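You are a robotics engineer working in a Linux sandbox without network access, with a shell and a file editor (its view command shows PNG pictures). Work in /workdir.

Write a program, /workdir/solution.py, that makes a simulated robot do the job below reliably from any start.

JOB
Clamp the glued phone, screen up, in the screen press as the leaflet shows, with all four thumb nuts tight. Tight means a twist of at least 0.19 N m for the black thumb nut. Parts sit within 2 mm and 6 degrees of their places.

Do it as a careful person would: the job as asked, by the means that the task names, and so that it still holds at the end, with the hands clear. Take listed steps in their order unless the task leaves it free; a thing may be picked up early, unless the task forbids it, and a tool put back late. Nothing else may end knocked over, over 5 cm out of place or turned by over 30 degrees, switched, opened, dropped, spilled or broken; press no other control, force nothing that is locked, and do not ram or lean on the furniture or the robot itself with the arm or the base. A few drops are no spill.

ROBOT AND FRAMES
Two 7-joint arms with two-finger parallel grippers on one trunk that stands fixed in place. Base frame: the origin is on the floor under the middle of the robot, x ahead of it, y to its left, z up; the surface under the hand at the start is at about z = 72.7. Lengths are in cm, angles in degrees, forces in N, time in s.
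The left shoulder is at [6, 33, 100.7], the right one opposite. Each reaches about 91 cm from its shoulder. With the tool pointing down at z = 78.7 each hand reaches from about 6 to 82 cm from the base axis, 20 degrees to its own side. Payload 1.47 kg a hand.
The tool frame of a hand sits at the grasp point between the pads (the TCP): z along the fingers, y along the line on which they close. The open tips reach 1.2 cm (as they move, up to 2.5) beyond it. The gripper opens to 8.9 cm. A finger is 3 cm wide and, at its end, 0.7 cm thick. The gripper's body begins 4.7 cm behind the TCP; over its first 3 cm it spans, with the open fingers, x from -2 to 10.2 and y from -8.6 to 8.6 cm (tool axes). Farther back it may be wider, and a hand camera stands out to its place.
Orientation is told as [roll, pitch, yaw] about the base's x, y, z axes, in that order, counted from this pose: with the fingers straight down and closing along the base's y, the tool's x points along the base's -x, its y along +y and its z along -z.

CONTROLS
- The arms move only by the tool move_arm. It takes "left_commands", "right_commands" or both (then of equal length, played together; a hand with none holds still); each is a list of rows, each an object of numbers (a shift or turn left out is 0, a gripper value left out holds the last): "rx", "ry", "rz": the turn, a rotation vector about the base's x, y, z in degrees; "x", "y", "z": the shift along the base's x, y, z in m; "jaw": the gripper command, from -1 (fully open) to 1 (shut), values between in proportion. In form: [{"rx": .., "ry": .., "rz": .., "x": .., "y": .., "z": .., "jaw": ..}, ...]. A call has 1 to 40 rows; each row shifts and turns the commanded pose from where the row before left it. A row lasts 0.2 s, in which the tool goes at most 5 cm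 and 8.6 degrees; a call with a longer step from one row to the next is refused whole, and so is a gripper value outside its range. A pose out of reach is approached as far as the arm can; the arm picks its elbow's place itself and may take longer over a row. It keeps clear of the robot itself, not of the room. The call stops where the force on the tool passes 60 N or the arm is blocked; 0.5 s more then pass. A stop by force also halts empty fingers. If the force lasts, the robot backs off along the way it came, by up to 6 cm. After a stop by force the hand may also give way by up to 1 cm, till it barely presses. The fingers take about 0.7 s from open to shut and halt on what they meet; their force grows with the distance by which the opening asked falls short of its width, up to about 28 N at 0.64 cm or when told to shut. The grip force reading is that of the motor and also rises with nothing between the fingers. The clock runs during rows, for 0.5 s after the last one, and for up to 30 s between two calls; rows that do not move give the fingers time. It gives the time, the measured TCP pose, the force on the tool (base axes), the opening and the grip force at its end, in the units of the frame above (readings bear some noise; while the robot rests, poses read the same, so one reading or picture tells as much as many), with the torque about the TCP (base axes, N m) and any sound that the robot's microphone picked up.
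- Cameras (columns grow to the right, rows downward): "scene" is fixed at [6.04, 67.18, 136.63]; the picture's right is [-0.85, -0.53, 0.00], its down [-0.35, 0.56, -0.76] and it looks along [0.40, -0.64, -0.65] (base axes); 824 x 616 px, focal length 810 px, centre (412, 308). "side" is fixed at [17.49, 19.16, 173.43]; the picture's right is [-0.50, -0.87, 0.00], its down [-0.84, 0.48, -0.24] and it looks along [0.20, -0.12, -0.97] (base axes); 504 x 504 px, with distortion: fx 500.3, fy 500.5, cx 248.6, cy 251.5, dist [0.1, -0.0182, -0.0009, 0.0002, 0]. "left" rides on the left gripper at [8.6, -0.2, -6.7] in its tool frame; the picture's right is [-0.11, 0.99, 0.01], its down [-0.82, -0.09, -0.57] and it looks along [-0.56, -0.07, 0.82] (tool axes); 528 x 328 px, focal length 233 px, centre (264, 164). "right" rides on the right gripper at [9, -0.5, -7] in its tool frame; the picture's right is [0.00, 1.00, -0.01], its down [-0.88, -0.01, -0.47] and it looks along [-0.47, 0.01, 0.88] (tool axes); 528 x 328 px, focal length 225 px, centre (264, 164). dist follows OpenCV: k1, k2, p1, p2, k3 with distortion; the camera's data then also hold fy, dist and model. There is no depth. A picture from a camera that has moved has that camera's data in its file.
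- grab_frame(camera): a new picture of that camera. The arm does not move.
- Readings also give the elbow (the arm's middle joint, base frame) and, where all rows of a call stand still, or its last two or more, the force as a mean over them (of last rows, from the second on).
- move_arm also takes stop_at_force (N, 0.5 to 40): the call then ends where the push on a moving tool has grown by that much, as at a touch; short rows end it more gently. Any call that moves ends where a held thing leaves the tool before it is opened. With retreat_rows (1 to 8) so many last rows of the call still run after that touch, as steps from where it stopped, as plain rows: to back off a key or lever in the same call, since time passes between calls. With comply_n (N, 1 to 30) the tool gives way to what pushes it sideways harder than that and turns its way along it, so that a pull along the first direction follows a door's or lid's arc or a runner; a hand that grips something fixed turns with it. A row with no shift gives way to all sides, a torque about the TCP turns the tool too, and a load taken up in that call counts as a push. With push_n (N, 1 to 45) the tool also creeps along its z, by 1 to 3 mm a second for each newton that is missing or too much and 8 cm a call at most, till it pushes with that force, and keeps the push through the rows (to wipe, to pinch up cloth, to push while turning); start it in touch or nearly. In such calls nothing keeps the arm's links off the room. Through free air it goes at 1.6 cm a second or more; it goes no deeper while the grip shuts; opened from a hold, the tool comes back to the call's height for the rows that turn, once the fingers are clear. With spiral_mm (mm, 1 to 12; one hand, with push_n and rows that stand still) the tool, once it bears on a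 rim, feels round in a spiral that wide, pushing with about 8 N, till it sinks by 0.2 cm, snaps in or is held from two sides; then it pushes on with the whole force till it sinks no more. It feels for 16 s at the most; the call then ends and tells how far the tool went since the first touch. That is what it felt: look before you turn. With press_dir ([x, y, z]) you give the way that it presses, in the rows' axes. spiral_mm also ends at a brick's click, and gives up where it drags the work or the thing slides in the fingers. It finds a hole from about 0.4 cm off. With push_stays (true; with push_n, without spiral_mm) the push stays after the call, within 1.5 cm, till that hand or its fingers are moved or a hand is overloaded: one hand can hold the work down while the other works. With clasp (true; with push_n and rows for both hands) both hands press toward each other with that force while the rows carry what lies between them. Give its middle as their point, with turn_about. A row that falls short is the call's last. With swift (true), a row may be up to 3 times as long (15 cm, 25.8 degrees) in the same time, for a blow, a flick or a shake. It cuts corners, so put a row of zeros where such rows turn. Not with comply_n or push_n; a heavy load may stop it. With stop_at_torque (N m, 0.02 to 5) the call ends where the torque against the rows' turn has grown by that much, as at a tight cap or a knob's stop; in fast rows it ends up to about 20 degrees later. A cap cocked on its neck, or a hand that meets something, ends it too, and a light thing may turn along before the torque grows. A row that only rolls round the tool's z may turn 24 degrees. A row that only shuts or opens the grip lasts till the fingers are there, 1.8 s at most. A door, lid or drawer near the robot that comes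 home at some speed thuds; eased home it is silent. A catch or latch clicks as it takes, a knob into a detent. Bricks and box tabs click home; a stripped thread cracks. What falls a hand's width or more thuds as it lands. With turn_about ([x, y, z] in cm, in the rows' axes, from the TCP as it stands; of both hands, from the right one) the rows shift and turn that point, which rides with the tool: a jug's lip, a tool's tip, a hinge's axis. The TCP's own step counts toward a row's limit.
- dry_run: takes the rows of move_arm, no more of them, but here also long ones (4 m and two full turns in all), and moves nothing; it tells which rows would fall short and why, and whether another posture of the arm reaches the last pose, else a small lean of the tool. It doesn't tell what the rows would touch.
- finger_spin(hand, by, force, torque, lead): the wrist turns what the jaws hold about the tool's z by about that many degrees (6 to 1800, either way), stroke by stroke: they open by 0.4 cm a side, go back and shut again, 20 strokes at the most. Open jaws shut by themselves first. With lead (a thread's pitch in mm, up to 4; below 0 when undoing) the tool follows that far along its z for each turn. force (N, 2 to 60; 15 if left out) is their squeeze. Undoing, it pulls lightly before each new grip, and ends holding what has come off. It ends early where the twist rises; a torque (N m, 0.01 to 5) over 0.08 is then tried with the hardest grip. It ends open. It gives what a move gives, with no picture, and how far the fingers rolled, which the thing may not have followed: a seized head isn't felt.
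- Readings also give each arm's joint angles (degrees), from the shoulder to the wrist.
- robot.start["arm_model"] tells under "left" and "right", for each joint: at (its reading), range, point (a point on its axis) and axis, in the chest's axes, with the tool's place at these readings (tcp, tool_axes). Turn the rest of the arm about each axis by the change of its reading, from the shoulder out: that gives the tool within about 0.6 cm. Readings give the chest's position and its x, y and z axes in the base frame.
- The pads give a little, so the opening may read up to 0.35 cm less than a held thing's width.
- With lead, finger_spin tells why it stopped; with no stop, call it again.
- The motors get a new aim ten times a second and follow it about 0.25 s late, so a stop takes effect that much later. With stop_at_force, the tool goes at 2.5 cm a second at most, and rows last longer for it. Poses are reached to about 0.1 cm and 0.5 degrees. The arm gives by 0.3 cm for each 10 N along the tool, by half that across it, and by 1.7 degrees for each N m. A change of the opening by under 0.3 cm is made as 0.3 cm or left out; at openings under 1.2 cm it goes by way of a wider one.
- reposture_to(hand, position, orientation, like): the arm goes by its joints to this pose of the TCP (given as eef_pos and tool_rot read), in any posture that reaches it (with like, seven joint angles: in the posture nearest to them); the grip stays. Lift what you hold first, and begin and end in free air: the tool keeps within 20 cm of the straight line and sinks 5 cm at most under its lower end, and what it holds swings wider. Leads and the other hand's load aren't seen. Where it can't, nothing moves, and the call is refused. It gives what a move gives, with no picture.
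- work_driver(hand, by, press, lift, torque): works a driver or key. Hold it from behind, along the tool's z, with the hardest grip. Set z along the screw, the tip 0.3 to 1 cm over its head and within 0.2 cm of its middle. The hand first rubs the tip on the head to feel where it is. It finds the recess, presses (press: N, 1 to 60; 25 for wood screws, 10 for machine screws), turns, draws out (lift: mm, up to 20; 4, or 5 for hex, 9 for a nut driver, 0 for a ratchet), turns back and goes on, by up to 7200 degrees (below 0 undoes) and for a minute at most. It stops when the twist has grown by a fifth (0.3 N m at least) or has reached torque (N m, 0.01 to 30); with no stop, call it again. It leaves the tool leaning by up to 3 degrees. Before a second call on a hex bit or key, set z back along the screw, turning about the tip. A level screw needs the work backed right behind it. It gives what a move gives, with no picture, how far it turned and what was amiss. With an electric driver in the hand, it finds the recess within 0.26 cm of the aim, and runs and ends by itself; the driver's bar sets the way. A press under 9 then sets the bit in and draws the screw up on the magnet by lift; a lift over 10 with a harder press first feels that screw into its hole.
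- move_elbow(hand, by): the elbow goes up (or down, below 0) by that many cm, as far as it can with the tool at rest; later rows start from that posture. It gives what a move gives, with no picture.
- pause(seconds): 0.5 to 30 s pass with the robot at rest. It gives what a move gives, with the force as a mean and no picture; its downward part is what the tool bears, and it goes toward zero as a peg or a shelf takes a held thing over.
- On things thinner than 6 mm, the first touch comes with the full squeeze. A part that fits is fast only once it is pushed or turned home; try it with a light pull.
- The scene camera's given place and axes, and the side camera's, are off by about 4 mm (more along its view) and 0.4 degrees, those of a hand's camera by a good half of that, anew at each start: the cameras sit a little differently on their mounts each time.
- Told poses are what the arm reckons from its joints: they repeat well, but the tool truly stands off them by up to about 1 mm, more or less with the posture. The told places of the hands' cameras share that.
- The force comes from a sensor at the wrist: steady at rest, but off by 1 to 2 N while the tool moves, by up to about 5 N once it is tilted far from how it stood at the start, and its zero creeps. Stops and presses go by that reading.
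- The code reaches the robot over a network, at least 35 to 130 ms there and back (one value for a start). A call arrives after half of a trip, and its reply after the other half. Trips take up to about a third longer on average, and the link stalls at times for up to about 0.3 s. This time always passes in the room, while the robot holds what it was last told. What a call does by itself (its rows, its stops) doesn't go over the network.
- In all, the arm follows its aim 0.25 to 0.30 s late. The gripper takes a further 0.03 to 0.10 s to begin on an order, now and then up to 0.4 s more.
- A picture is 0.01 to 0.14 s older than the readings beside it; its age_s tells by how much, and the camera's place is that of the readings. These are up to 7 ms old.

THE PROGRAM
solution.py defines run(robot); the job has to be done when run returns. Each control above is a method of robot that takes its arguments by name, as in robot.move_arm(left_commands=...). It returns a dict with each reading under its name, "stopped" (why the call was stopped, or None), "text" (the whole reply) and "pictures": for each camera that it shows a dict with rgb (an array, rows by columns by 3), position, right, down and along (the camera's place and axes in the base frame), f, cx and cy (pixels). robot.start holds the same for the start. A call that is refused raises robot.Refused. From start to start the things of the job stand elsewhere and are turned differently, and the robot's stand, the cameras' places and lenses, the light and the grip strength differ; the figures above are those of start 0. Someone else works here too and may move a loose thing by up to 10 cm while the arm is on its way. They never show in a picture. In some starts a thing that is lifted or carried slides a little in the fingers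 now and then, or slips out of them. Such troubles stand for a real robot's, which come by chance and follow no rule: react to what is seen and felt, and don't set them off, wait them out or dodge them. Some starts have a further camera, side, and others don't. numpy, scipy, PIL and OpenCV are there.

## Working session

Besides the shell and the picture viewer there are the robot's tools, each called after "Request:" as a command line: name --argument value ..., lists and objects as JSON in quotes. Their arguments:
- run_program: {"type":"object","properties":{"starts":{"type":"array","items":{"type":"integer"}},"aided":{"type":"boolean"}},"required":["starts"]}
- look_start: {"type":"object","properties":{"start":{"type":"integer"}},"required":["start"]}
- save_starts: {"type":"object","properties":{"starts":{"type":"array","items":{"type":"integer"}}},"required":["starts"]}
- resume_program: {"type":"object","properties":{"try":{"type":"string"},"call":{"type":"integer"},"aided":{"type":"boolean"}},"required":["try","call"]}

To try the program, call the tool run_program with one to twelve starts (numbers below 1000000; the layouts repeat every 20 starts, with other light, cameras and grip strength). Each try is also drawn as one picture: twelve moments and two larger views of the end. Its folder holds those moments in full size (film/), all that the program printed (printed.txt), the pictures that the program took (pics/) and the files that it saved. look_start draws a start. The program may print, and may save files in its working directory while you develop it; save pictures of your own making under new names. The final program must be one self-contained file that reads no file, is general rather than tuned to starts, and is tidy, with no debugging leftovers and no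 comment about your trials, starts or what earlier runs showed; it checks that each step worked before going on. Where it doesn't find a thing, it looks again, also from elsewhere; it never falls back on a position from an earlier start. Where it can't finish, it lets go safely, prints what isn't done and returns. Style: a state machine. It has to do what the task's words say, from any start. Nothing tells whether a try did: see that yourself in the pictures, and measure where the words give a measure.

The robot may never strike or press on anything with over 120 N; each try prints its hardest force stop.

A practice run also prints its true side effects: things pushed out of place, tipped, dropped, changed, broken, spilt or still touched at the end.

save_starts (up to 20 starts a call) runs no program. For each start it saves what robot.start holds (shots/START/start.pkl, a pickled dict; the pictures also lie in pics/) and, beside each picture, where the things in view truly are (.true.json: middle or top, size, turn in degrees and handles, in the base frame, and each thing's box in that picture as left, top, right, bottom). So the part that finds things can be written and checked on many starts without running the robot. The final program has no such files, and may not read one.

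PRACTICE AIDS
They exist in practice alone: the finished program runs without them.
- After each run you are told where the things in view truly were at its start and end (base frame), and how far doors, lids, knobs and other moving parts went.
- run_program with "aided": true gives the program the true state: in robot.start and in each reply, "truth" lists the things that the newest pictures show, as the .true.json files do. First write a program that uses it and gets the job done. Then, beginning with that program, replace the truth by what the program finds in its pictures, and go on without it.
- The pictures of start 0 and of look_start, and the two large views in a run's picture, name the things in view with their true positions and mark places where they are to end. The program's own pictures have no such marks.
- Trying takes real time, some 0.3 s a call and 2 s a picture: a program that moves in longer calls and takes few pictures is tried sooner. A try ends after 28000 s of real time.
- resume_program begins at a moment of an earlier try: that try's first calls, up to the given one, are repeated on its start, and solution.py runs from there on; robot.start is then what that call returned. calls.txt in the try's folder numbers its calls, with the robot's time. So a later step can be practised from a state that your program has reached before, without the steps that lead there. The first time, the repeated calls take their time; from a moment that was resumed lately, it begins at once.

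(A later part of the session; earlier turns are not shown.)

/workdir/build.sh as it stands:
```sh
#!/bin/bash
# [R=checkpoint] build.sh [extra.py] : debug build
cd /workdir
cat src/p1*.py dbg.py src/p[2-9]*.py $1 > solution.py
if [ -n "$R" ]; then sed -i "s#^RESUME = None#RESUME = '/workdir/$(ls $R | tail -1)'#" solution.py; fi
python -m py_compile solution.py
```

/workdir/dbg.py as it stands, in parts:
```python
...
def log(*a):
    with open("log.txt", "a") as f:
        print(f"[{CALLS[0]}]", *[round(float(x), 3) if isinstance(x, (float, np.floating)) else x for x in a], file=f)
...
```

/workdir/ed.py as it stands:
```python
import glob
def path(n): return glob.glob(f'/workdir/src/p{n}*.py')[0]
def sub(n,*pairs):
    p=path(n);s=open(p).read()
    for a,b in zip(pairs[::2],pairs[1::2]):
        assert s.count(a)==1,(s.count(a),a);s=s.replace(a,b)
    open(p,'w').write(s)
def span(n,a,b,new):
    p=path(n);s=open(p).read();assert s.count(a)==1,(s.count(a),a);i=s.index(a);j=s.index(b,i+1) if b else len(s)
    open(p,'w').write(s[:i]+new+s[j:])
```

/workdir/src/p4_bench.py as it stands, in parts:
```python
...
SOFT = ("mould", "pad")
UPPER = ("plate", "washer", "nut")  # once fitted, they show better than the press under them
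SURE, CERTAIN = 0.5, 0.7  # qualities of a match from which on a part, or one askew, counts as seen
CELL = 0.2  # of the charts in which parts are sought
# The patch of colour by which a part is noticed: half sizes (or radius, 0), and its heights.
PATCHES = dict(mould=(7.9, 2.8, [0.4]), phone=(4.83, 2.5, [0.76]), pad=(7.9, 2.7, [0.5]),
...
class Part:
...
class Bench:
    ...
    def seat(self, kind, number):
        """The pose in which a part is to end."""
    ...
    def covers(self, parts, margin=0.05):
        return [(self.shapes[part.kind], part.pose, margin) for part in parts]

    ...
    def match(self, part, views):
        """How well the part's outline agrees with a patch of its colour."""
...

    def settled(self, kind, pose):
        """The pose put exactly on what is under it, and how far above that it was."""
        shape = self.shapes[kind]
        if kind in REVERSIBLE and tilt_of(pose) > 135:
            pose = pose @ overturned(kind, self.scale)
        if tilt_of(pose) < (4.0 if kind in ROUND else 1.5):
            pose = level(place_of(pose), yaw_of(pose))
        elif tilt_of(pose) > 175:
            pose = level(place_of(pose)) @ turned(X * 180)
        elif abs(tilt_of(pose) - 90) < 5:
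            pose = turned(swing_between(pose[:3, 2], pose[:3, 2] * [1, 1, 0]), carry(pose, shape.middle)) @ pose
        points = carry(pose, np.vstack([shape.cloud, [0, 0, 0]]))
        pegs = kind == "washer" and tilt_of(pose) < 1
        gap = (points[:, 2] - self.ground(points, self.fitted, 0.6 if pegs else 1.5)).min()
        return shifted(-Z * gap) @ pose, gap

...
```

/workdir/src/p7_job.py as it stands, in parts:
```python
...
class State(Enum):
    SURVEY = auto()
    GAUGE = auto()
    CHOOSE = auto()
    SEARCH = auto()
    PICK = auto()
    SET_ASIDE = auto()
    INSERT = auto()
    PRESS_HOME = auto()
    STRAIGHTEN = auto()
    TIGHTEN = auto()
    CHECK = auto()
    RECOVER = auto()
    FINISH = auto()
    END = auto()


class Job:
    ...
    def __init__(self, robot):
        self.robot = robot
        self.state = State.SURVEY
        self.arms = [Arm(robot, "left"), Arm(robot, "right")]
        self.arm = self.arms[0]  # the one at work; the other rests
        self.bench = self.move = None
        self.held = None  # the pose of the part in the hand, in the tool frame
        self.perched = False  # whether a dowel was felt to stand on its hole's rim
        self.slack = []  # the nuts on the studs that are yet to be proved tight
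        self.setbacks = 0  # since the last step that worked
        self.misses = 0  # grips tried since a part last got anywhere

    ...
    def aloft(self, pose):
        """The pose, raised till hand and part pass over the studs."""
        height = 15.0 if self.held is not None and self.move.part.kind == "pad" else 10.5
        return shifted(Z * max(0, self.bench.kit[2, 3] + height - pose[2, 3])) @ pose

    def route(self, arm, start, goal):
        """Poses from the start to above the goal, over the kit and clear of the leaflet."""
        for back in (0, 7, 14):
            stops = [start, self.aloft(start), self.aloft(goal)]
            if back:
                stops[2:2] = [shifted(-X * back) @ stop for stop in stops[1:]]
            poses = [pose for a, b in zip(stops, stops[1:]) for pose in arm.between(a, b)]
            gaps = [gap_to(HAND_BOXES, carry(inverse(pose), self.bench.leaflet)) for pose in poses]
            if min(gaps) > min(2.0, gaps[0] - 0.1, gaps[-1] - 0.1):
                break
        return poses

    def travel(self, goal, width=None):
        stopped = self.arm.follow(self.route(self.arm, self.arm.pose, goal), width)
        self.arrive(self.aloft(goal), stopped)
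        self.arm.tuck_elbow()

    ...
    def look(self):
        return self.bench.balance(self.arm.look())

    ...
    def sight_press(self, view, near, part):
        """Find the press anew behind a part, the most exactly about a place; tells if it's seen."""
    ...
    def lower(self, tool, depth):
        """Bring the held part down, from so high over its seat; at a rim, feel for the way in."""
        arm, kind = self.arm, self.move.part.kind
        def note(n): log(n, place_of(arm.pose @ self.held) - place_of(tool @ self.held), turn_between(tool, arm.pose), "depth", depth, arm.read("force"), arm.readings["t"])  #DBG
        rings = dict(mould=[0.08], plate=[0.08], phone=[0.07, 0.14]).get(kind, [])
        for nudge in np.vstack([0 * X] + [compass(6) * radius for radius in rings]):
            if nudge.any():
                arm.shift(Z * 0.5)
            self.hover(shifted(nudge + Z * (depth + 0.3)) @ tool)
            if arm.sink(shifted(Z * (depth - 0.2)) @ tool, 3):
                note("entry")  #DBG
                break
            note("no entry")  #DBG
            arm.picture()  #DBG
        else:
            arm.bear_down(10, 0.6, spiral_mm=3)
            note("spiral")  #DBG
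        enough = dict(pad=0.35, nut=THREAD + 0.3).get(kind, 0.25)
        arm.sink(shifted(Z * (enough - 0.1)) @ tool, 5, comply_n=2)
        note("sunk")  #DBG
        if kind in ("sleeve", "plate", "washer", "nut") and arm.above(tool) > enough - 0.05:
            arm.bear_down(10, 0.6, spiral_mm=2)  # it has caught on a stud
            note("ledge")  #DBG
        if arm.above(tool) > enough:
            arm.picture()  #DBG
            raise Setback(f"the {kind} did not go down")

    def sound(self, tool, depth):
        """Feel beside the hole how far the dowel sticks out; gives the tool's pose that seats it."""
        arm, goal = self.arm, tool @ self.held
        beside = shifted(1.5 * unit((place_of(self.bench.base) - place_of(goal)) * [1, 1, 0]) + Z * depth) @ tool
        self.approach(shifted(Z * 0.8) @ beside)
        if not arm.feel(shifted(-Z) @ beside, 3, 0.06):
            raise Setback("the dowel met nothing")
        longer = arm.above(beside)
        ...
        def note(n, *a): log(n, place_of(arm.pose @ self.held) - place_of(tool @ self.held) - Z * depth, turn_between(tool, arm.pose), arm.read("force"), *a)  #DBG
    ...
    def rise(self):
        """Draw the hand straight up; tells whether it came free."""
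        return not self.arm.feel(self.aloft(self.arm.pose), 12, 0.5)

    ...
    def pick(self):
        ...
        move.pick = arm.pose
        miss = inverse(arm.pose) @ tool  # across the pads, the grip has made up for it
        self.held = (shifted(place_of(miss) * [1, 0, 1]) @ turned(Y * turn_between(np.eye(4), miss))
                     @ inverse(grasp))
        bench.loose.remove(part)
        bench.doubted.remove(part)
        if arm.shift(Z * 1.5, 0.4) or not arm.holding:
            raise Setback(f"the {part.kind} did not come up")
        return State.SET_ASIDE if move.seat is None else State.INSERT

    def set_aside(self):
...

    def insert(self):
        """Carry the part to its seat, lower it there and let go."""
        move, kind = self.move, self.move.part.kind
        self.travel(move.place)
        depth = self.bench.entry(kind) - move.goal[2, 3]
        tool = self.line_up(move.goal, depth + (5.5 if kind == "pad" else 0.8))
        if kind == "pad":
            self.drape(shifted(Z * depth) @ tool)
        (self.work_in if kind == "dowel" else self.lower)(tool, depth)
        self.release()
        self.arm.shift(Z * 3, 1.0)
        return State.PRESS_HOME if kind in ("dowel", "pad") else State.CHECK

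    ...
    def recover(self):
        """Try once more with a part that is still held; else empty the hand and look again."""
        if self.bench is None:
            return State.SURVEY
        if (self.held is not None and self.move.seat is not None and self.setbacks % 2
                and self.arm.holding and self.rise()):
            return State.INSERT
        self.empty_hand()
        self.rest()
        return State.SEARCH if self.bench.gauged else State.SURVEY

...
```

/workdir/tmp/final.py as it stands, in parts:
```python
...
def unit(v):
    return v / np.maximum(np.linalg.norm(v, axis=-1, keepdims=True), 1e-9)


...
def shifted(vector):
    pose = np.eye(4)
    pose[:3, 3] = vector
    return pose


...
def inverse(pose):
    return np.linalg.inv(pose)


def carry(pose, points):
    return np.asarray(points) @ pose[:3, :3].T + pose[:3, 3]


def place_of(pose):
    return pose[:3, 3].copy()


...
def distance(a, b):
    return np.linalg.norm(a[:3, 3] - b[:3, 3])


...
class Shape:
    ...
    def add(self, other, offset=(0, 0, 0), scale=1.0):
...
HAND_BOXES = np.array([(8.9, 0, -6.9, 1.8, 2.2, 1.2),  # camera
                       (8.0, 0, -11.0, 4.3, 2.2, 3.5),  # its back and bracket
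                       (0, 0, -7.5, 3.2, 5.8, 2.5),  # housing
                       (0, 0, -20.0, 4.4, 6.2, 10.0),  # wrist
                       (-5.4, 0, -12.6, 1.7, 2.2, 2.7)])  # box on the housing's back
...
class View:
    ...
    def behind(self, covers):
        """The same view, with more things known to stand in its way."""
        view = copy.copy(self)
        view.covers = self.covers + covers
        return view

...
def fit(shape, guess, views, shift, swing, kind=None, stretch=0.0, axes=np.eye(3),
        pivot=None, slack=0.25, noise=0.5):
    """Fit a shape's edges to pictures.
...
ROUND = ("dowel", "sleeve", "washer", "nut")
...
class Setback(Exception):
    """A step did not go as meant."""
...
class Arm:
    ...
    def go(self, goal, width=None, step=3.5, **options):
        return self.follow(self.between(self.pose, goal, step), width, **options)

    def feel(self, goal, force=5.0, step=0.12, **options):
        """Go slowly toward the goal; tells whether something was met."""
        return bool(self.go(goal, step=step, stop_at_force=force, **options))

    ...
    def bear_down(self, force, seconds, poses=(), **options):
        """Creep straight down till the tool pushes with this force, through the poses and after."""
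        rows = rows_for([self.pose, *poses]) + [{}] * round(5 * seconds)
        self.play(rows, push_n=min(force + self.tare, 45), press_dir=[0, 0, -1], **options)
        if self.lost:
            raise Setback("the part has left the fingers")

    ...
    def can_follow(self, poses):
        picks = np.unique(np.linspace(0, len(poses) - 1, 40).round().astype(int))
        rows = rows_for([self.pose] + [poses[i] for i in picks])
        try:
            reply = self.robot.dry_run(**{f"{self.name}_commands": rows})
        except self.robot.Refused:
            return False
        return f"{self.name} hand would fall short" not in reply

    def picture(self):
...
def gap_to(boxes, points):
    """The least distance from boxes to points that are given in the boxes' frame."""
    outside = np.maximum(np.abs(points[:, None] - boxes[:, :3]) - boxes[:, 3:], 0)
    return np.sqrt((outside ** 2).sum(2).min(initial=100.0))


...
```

```bash
cd /workdir && cp -r src src_bak8 && cat > e54.py <<'EOF'
from ed import *
sub(4,'''UPPER = ("plate", "washer", "nut")  # once fitted, they show better than the press under them
''','''UPPER = ("plate", "washer", "nut")  # once fitted, they show better than the press under them
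BENEATH = dict(mould=["dowel"], phone=["mould"], pad=["phone"], plate=["pad", "sleeve"],
               washer=["plate"], nut=["washer"])
''','''    def settled(self, kind, pose):
''','''    def presence(self, part, view):
        """Whether a picture shows a fitted part in its place; None where too little is in sight."""
        others = [other for other in self.fitted if other is not part]
        view = view.behind(self.covers(others) + [(self.press, self.base, 0.05)])
        found = fit(self.shapes[part.kind], part.pose, [view], (0.1, 0.1, 0), 0.3, part.kind)
        log("presence", part.kind, part.seat, found.score, distance(found.pose, part.pose), round(found.length), self.match(part, [view]))  #DBG
        return None
        return None if found.length < 40 else found.score > 0.75

    def settled(self, kind, pose):
''')
sub(7,'''    SET_ASIDE = auto()
''','''    SET_ASIDE = auto()
    INSPECT = auto()
''','''        self.setbacks = 0  # since the last step that worked
''','''        self.vacated = set()  # kind and seat of the parts that were found gone from their places
        self.setbacks = 0  # since the last step that worked
''','''            gaps = [gap_to(HAND_BOXES, carry(inverse(pose), self.bench.leaflet)) for pose in poses]
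''','''            gaps = [self.gap_to_leaflet(pose) for pose in poses]
''','''    def route(self, arm, start, goal):
''','''    def gap_to_leaflet(self, tool):
        return gap_to(HAND_BOXES, carry(inverse(tool), self.bench.leaflet))

    def route(self, arm, start, goal):
''','''        return State.SET_ASIDE if move.seat is None else State.INSERT
''','''        return State.SET_ASIDE if move.seat is None else State.INSPECT
''','''    def insert(self):
''','''    def inspect(self):
        """Look past the held part whether those that it will cover are still in their places."""
        arm, bench, move, kind = self.arm, self.bench, self.move, self.move.part.kind
        verdicts = {part: [] for part in bench.fitted
                    if part.kind in BENEATH.get(kind, ()) and (part.kind, part.seat) not in self.vacated
                    and (kind != "nut" or part.seat == move.seat)}
        for aside in np.array([0, 1, -1]) * (5 if kind in ROUND else 10):
            if all(map(any, verdicts.values())):
                break
            lookout = self.aloft(move.place @ shifted(Y * aside))
            if aside and (self.gap_to_leaflet(lookout) < 2
                          or not arm.can_follow(self.route(arm, arm.pose, lookout))):
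                log("no lookout", aside, self.gap_to_leaflet(lookout))  #DBG
                continue
            self.travel(lookout)
            view, held = self.look(), Part(kind, arm.pose @ self.held)
            if self.sight_press(view, move.goal, held):
                for part in verdicts:
                    verdicts[part].append(bench.presence(part, view.behind(bench.covers([held], 0.15))))
        for part, seen in verdicts.items():
            if False in seen and not any(seen):
                bench.fitted.remove(part)
                self.vacated.add((part.kind, part.seat))
                raise Setback(f"the {part.kind} is gone from its place")
        return State.INSERT

    def insert(self):
''','''        if (self.held is not None and self.move.seat is not None and self.setbacks % 2
                and self.arm.holding and self.rise()):
''','''        if (self.held is not None and self.move.seat is not None and self.setbacks % 2
                and self.move.part.kind == self.bench.due and self.arm.holding and self.rise()):
''','''            arm.bear_down(10, 0.6, spiral_mm=2)  # it has caught on a stud
            note("ledge")  #DBG
''','''            arm.bear_down(10, 0.6, spiral_mm=2)  # it has caught on a stud
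            enough += 0.25
            note("ledge")  #DBG
''','''            raise Setback(f"the {kind} did not go down")
''','''            raise Setback(f"the {kind} did not go down")
        down = arm.pose
        strayed = (place_of(down) - place_of(tool)) * [1, 1, 0]
        if kind in ROUND and np.linalg.norm(strayed) > 0.2:  # its stud must keep it from going on
            if not arm.feel(shifted(0.5 * unit(strayed)) @ down, 3, 0.04):
                raise Setback(f"the {kind} went down beside its stud")
            note("tether")  #DBG
            arm.go(down)
''')
EOF
python e54.py && grep -n "def gap_to" -A8 src/p*.py | head -14; for d in runs/046_* runs/041_*; do grep -h "MOVE\|sunk\|ledge" $d/log.txt; done | python -c "
import sys,re,numpy as np,collections
D=collections.defaultdict(list);k=None
for l in sys.stdin:
    w=l.split()
    if w[1]=='MOVE':k=w[2];continue
    v=[float(x) for x in re.findall(r'\[([^\]]*)\]',l)[1].split()]
    D[k,w[1]].append([np.hypot(v[0],v[1]),v[2]])
np.set_printoptions(precision=2,suppress=True)
for k,v in D.items(): print(k,len(v),np.percentile(v,[0,10,50,90,97,100],axis=0).T.tolist().__repr__() if 0 else np.percentile(v,[0,10,50,90,97,100],axis=0).T.ravel())
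"
```

```text
src/p6_plan.py:84:def gap_to(boxes, points):
src/p6_plan.py-85-    """The least distance from boxes to points that are given in the boxes' frame."""
src/p6_plan.py-86-    outside = np.maximum(np.abs(points[:, None] - boxes[:, :3]) - boxes[:, 3:], 0)
src/p6_plan.py-87-    return np.sqrt((outside ** 2).sum(2).min(initial=100.0))
src/p6_plan.py-88-
src/p6_plan.py-89-
src/p6_plan.py-90-def corners_of(boxes):
src/p6_plan.py-91-    return (boxes[:, None, :3] + boxes[:, None, 3:] * lattice(*[(-1, 1)] * 3)).reshape(-1, 3)
src/p6_plan.py-92-
--
src/p7_job.py:72:    def gap_to_leaflet(self, tool):
src/p7_job.py-73-        return gap_to(HAND_BOXES, carry(inverse(tool), self.bench.leaflet))
src/p7_job.py-74-
src/p7_job.py-75-    def route(self, arm, start, goal):
('mould', 'sunk') 23 [ 0.01  0.04  0.07  0.14  0.17  0.18 -0.12 -0.08 -0.04  0.01  0.03  0.04]
('phone', 'sunk') 12 [0.   0.04 0.05 0.13 0.26 0.33 0.03 0.05 0.08 0.09 0.09 0.09]
('pad', 'sunk') 12 [0.02 0.03 0.05 0.07 0.07 0.07 0.03 0.05 0.13 0.19 0.19 0.19]
('sleeve', 'sunk') 91 [ 0.01  0.04  0.07  0.11  0.13  0.22 -0.47 -0.02  0.03  2.31  2.37  2.42]
('sleeve', 'ledge') 31 [ 0.02  0.04  0.09  0.16  0.24  0.24 -0.28 -0.2  -0.01  0.05  0.13  0.15]
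('plate', 'sunk') 22 [ 0.02  0.05  0.07  0.11  0.13  0.15 -0.04  0.01  0.06  0.18  0.29  0.45]
('washer', 'sunk') 85 [ 0.    0.04  0.07  0.11  0.14  0.25 -0.09 -0.01  0.03  0.09  0.13  0.18]
('nut', 'sunk') 59 [0.01 0.02 0.04 0.26 0.61 0.73 0.49 0.62 0.81 0.98 1.3  1.34]
('nut', 'ledge') 5 [0.02 0.03 0.1  0.36 0.44 0.48 0.5  0.76 1.25 1.27 1.28 1.28]
('plate', 'ledge') 1 [ 0.07  0.07  0.07  0.07  0.07  0.07 -0.   -0.   -0.   -0.   -0.   -0.  ]
```

```bash
cd /workdir && grep -h -A1 "\] dry" runs/04*/log.txt | cut -c1-330 | head -12; grep -l "would fall short" e*.py; grep -n "would fall short" e*.py | cut -c1-220
```

```text
[134] dry left hand would fall short: row 7, 8, 9, 10, 11, 12, 13, 14, 15, 16, 17, 18, 19, 20, 21, 22, 23, 24, 25, 26, 27, 28, 29, 30, 31, 32 (row 7: the arm is stretched; short by 0.4 cm and 4.0 degrees; another posture of the arm reaches the last pose)
[138] tuck left 42 11 0.136
--
[68] dry right hand would fall short: row 38 (row 38: the arm would meet the other arm; short by 1.7 cm and 5.0 degrees; another posture of the arm reaches the last pose)
[69] UPSET nut 0 lying right 3.096 [ 36.81 -40.51  75.22] to [28.84  4.79 75.14] [-0.98  0.21  0.  ] -28.0
--
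[90] dry left hand would fall short: row 37 (row 37: the arm would meet the other arm; short by 0.8 cm and 6.0 degrees; no clear posture reaches the last pose from here; it does with the tool turned by [-6.0, -3.0, -13.0] degrees about the base axes)
[93] UPSET nut 90 overturned right 5.211 [28.84  4.79 75.14] to [34.07  3.04 75.22] [ 0. -0. -1.] -28.0
--
[111] dry right hand would fall short: row 30, 31, 32, 33, 34, 35, 36, 37, 38, 39, 40 (row 30: joint 7 at its end (1 is at the shoulder); short by 0.5 cm and 5.0 degrees; another posture of the arm reaches the last pose)
[114] tuck right 25 12 0.075
--
```

```bash
cd /workdir && cat x_fall.py; cat x_tmp.py
```

```text
# test only: lay one nut on its side, one upside down and a washer on edge
def test_grips(kind, scale):
    tip = tip_reach(WIDTHS[kind] * scale) + SKIN
    def by_corner(x, height, lean):
        return tool_pose([x, 0, height], 180, lean) @ shifted([1.5 if lean >= 0 else -1.5, 0, -tip])
    if kind == "washer":
        return [Grip(by_corner(1.55, -0.65, -28), WIDTHS[kind] * scale, 0, 0)]
    return [Grip(by_corner(1.3, 0.2, -28), WIDTHS[kind] * scale, 0, 0), Grip(inverse(turned(Z * 180) @ lying(kind, scale)) @ by_corner(1.95, 0, -28), WIDTHS[kind] * scale, 0, 0)]

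def upset(self, kind, source, target, rng):
    bench = self.bench
    planner = Planner(bench, self.arms, kind)
    planner.grips = [g for g in planner.grips if not g.upright and g.cost > 4.7 and g.cost < 4.9 and kind == "nut"] + test_grips(kind, bench.scale)
    moves = []
    for part in [p for p in bench.loose if p.kind == kind and abs(tilt_of(p.pose) - source) < 5][::-1][:(1 if source else 4)]:
        obstacles, cloud = bench.obstacles(part), bench.shapes[kind].cloud
        box = np.r_[bench.shapes[kind].middle, np.ptp(cloud, axis=0) / 2][None]
        H = planner.holds(part.pose, part)
        for _ in range(200 if H else 0):
            pose = bench.at(rng.uniform(-20, 4), rng.uniform(-26, 12), 0) @ turned(Z * rng.uniform(0, 360))
            pose[2, 3] = floor = bench.ground(place_of(pose)[None])[0]
            if np.ptp(bench.ground(place_of(pose) + compass(8) * 2)) > 0.01 or floor > bench.kit[2, 3] - 0.1: continue
            pose = pose @ target(kind, bench.scale)
            if gap_to(box, carry(inverse(pose), obstacles[obstacles[:, 2] > floor + 0.05])) < 1: continue
            there = planner.holds(pose, part)
            if len(STEPS) == 3 and not any(g in (planner.grips[1], planner.grips[3]) and c < 4 for (_, g), (c, _) in there.items()): continue
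            for key, (cost, tool) in there.items():
                if key in H: moves.append(Move(part, cost + H[key][0] + key[1].cost, *key, H[key][1], tool, None))
    for move in sorted(moves, key=lambda m: m.cost)[:8]:
        self.use(move.arm)
        poses = (self.route(move.arm, move.arm.pose, move.pick) + [move.pick] * 3 + self.route(move.arm, move.pick, move.place) + [move.place])
        if move.arm.can_follow(poses):
            self.move = move
            log("UPSET", kind, source, target.__name__, move.arm.name, move.cost, bench.middle(move.part), "to", bench.middle(Part(kind, move.goal)), move.goal[:3, 2], tool_lean(move.pick))
            return True
    log("UPSET none", kind, source, len(moves))

STEPS = [("nut", 0, lying), ("nut", 90, overturned), ("nut", 0, lying), ("washer", 0, lying)]
LOOKS, GO_ON = [0], True
_choose = Job.choose
def choose(self):
    while STEPS:
        if upset(self, *STEPS.pop(0), np.random.default_rng(len(STEPS) + int(self.bench.kit[0, 3] * 100))):
            return State.PICK
    if LOOKS:
        self.setbacks = LOOKS.pop(0)
        return State.SEARCH
    return _choose(self) if GO_ON else State.END
Job.choose = choose

_choose = Job.choose
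def choose(self):
    return State.END if self.bench.due == STOP_AT else _choose(self)
Job.choose = choose
STOP_AT = "phone"
```

```bash
cd /workdir && python - <<'EOF'
from ed import *
sub(5,'''would fall short" not in reply
''','''would fall short" not in reply["text"]
''')
sub(7,'''                for part in verdicts:
''','''                log("absent"); bench.presence(Part(kind, bench.seat(kind, move.seat)), view.behind(bench.covers([held], 0.15)))  #DBG
                for part in verdicts:
''')
EOF
./build.sh
```

```text
(no output)
```

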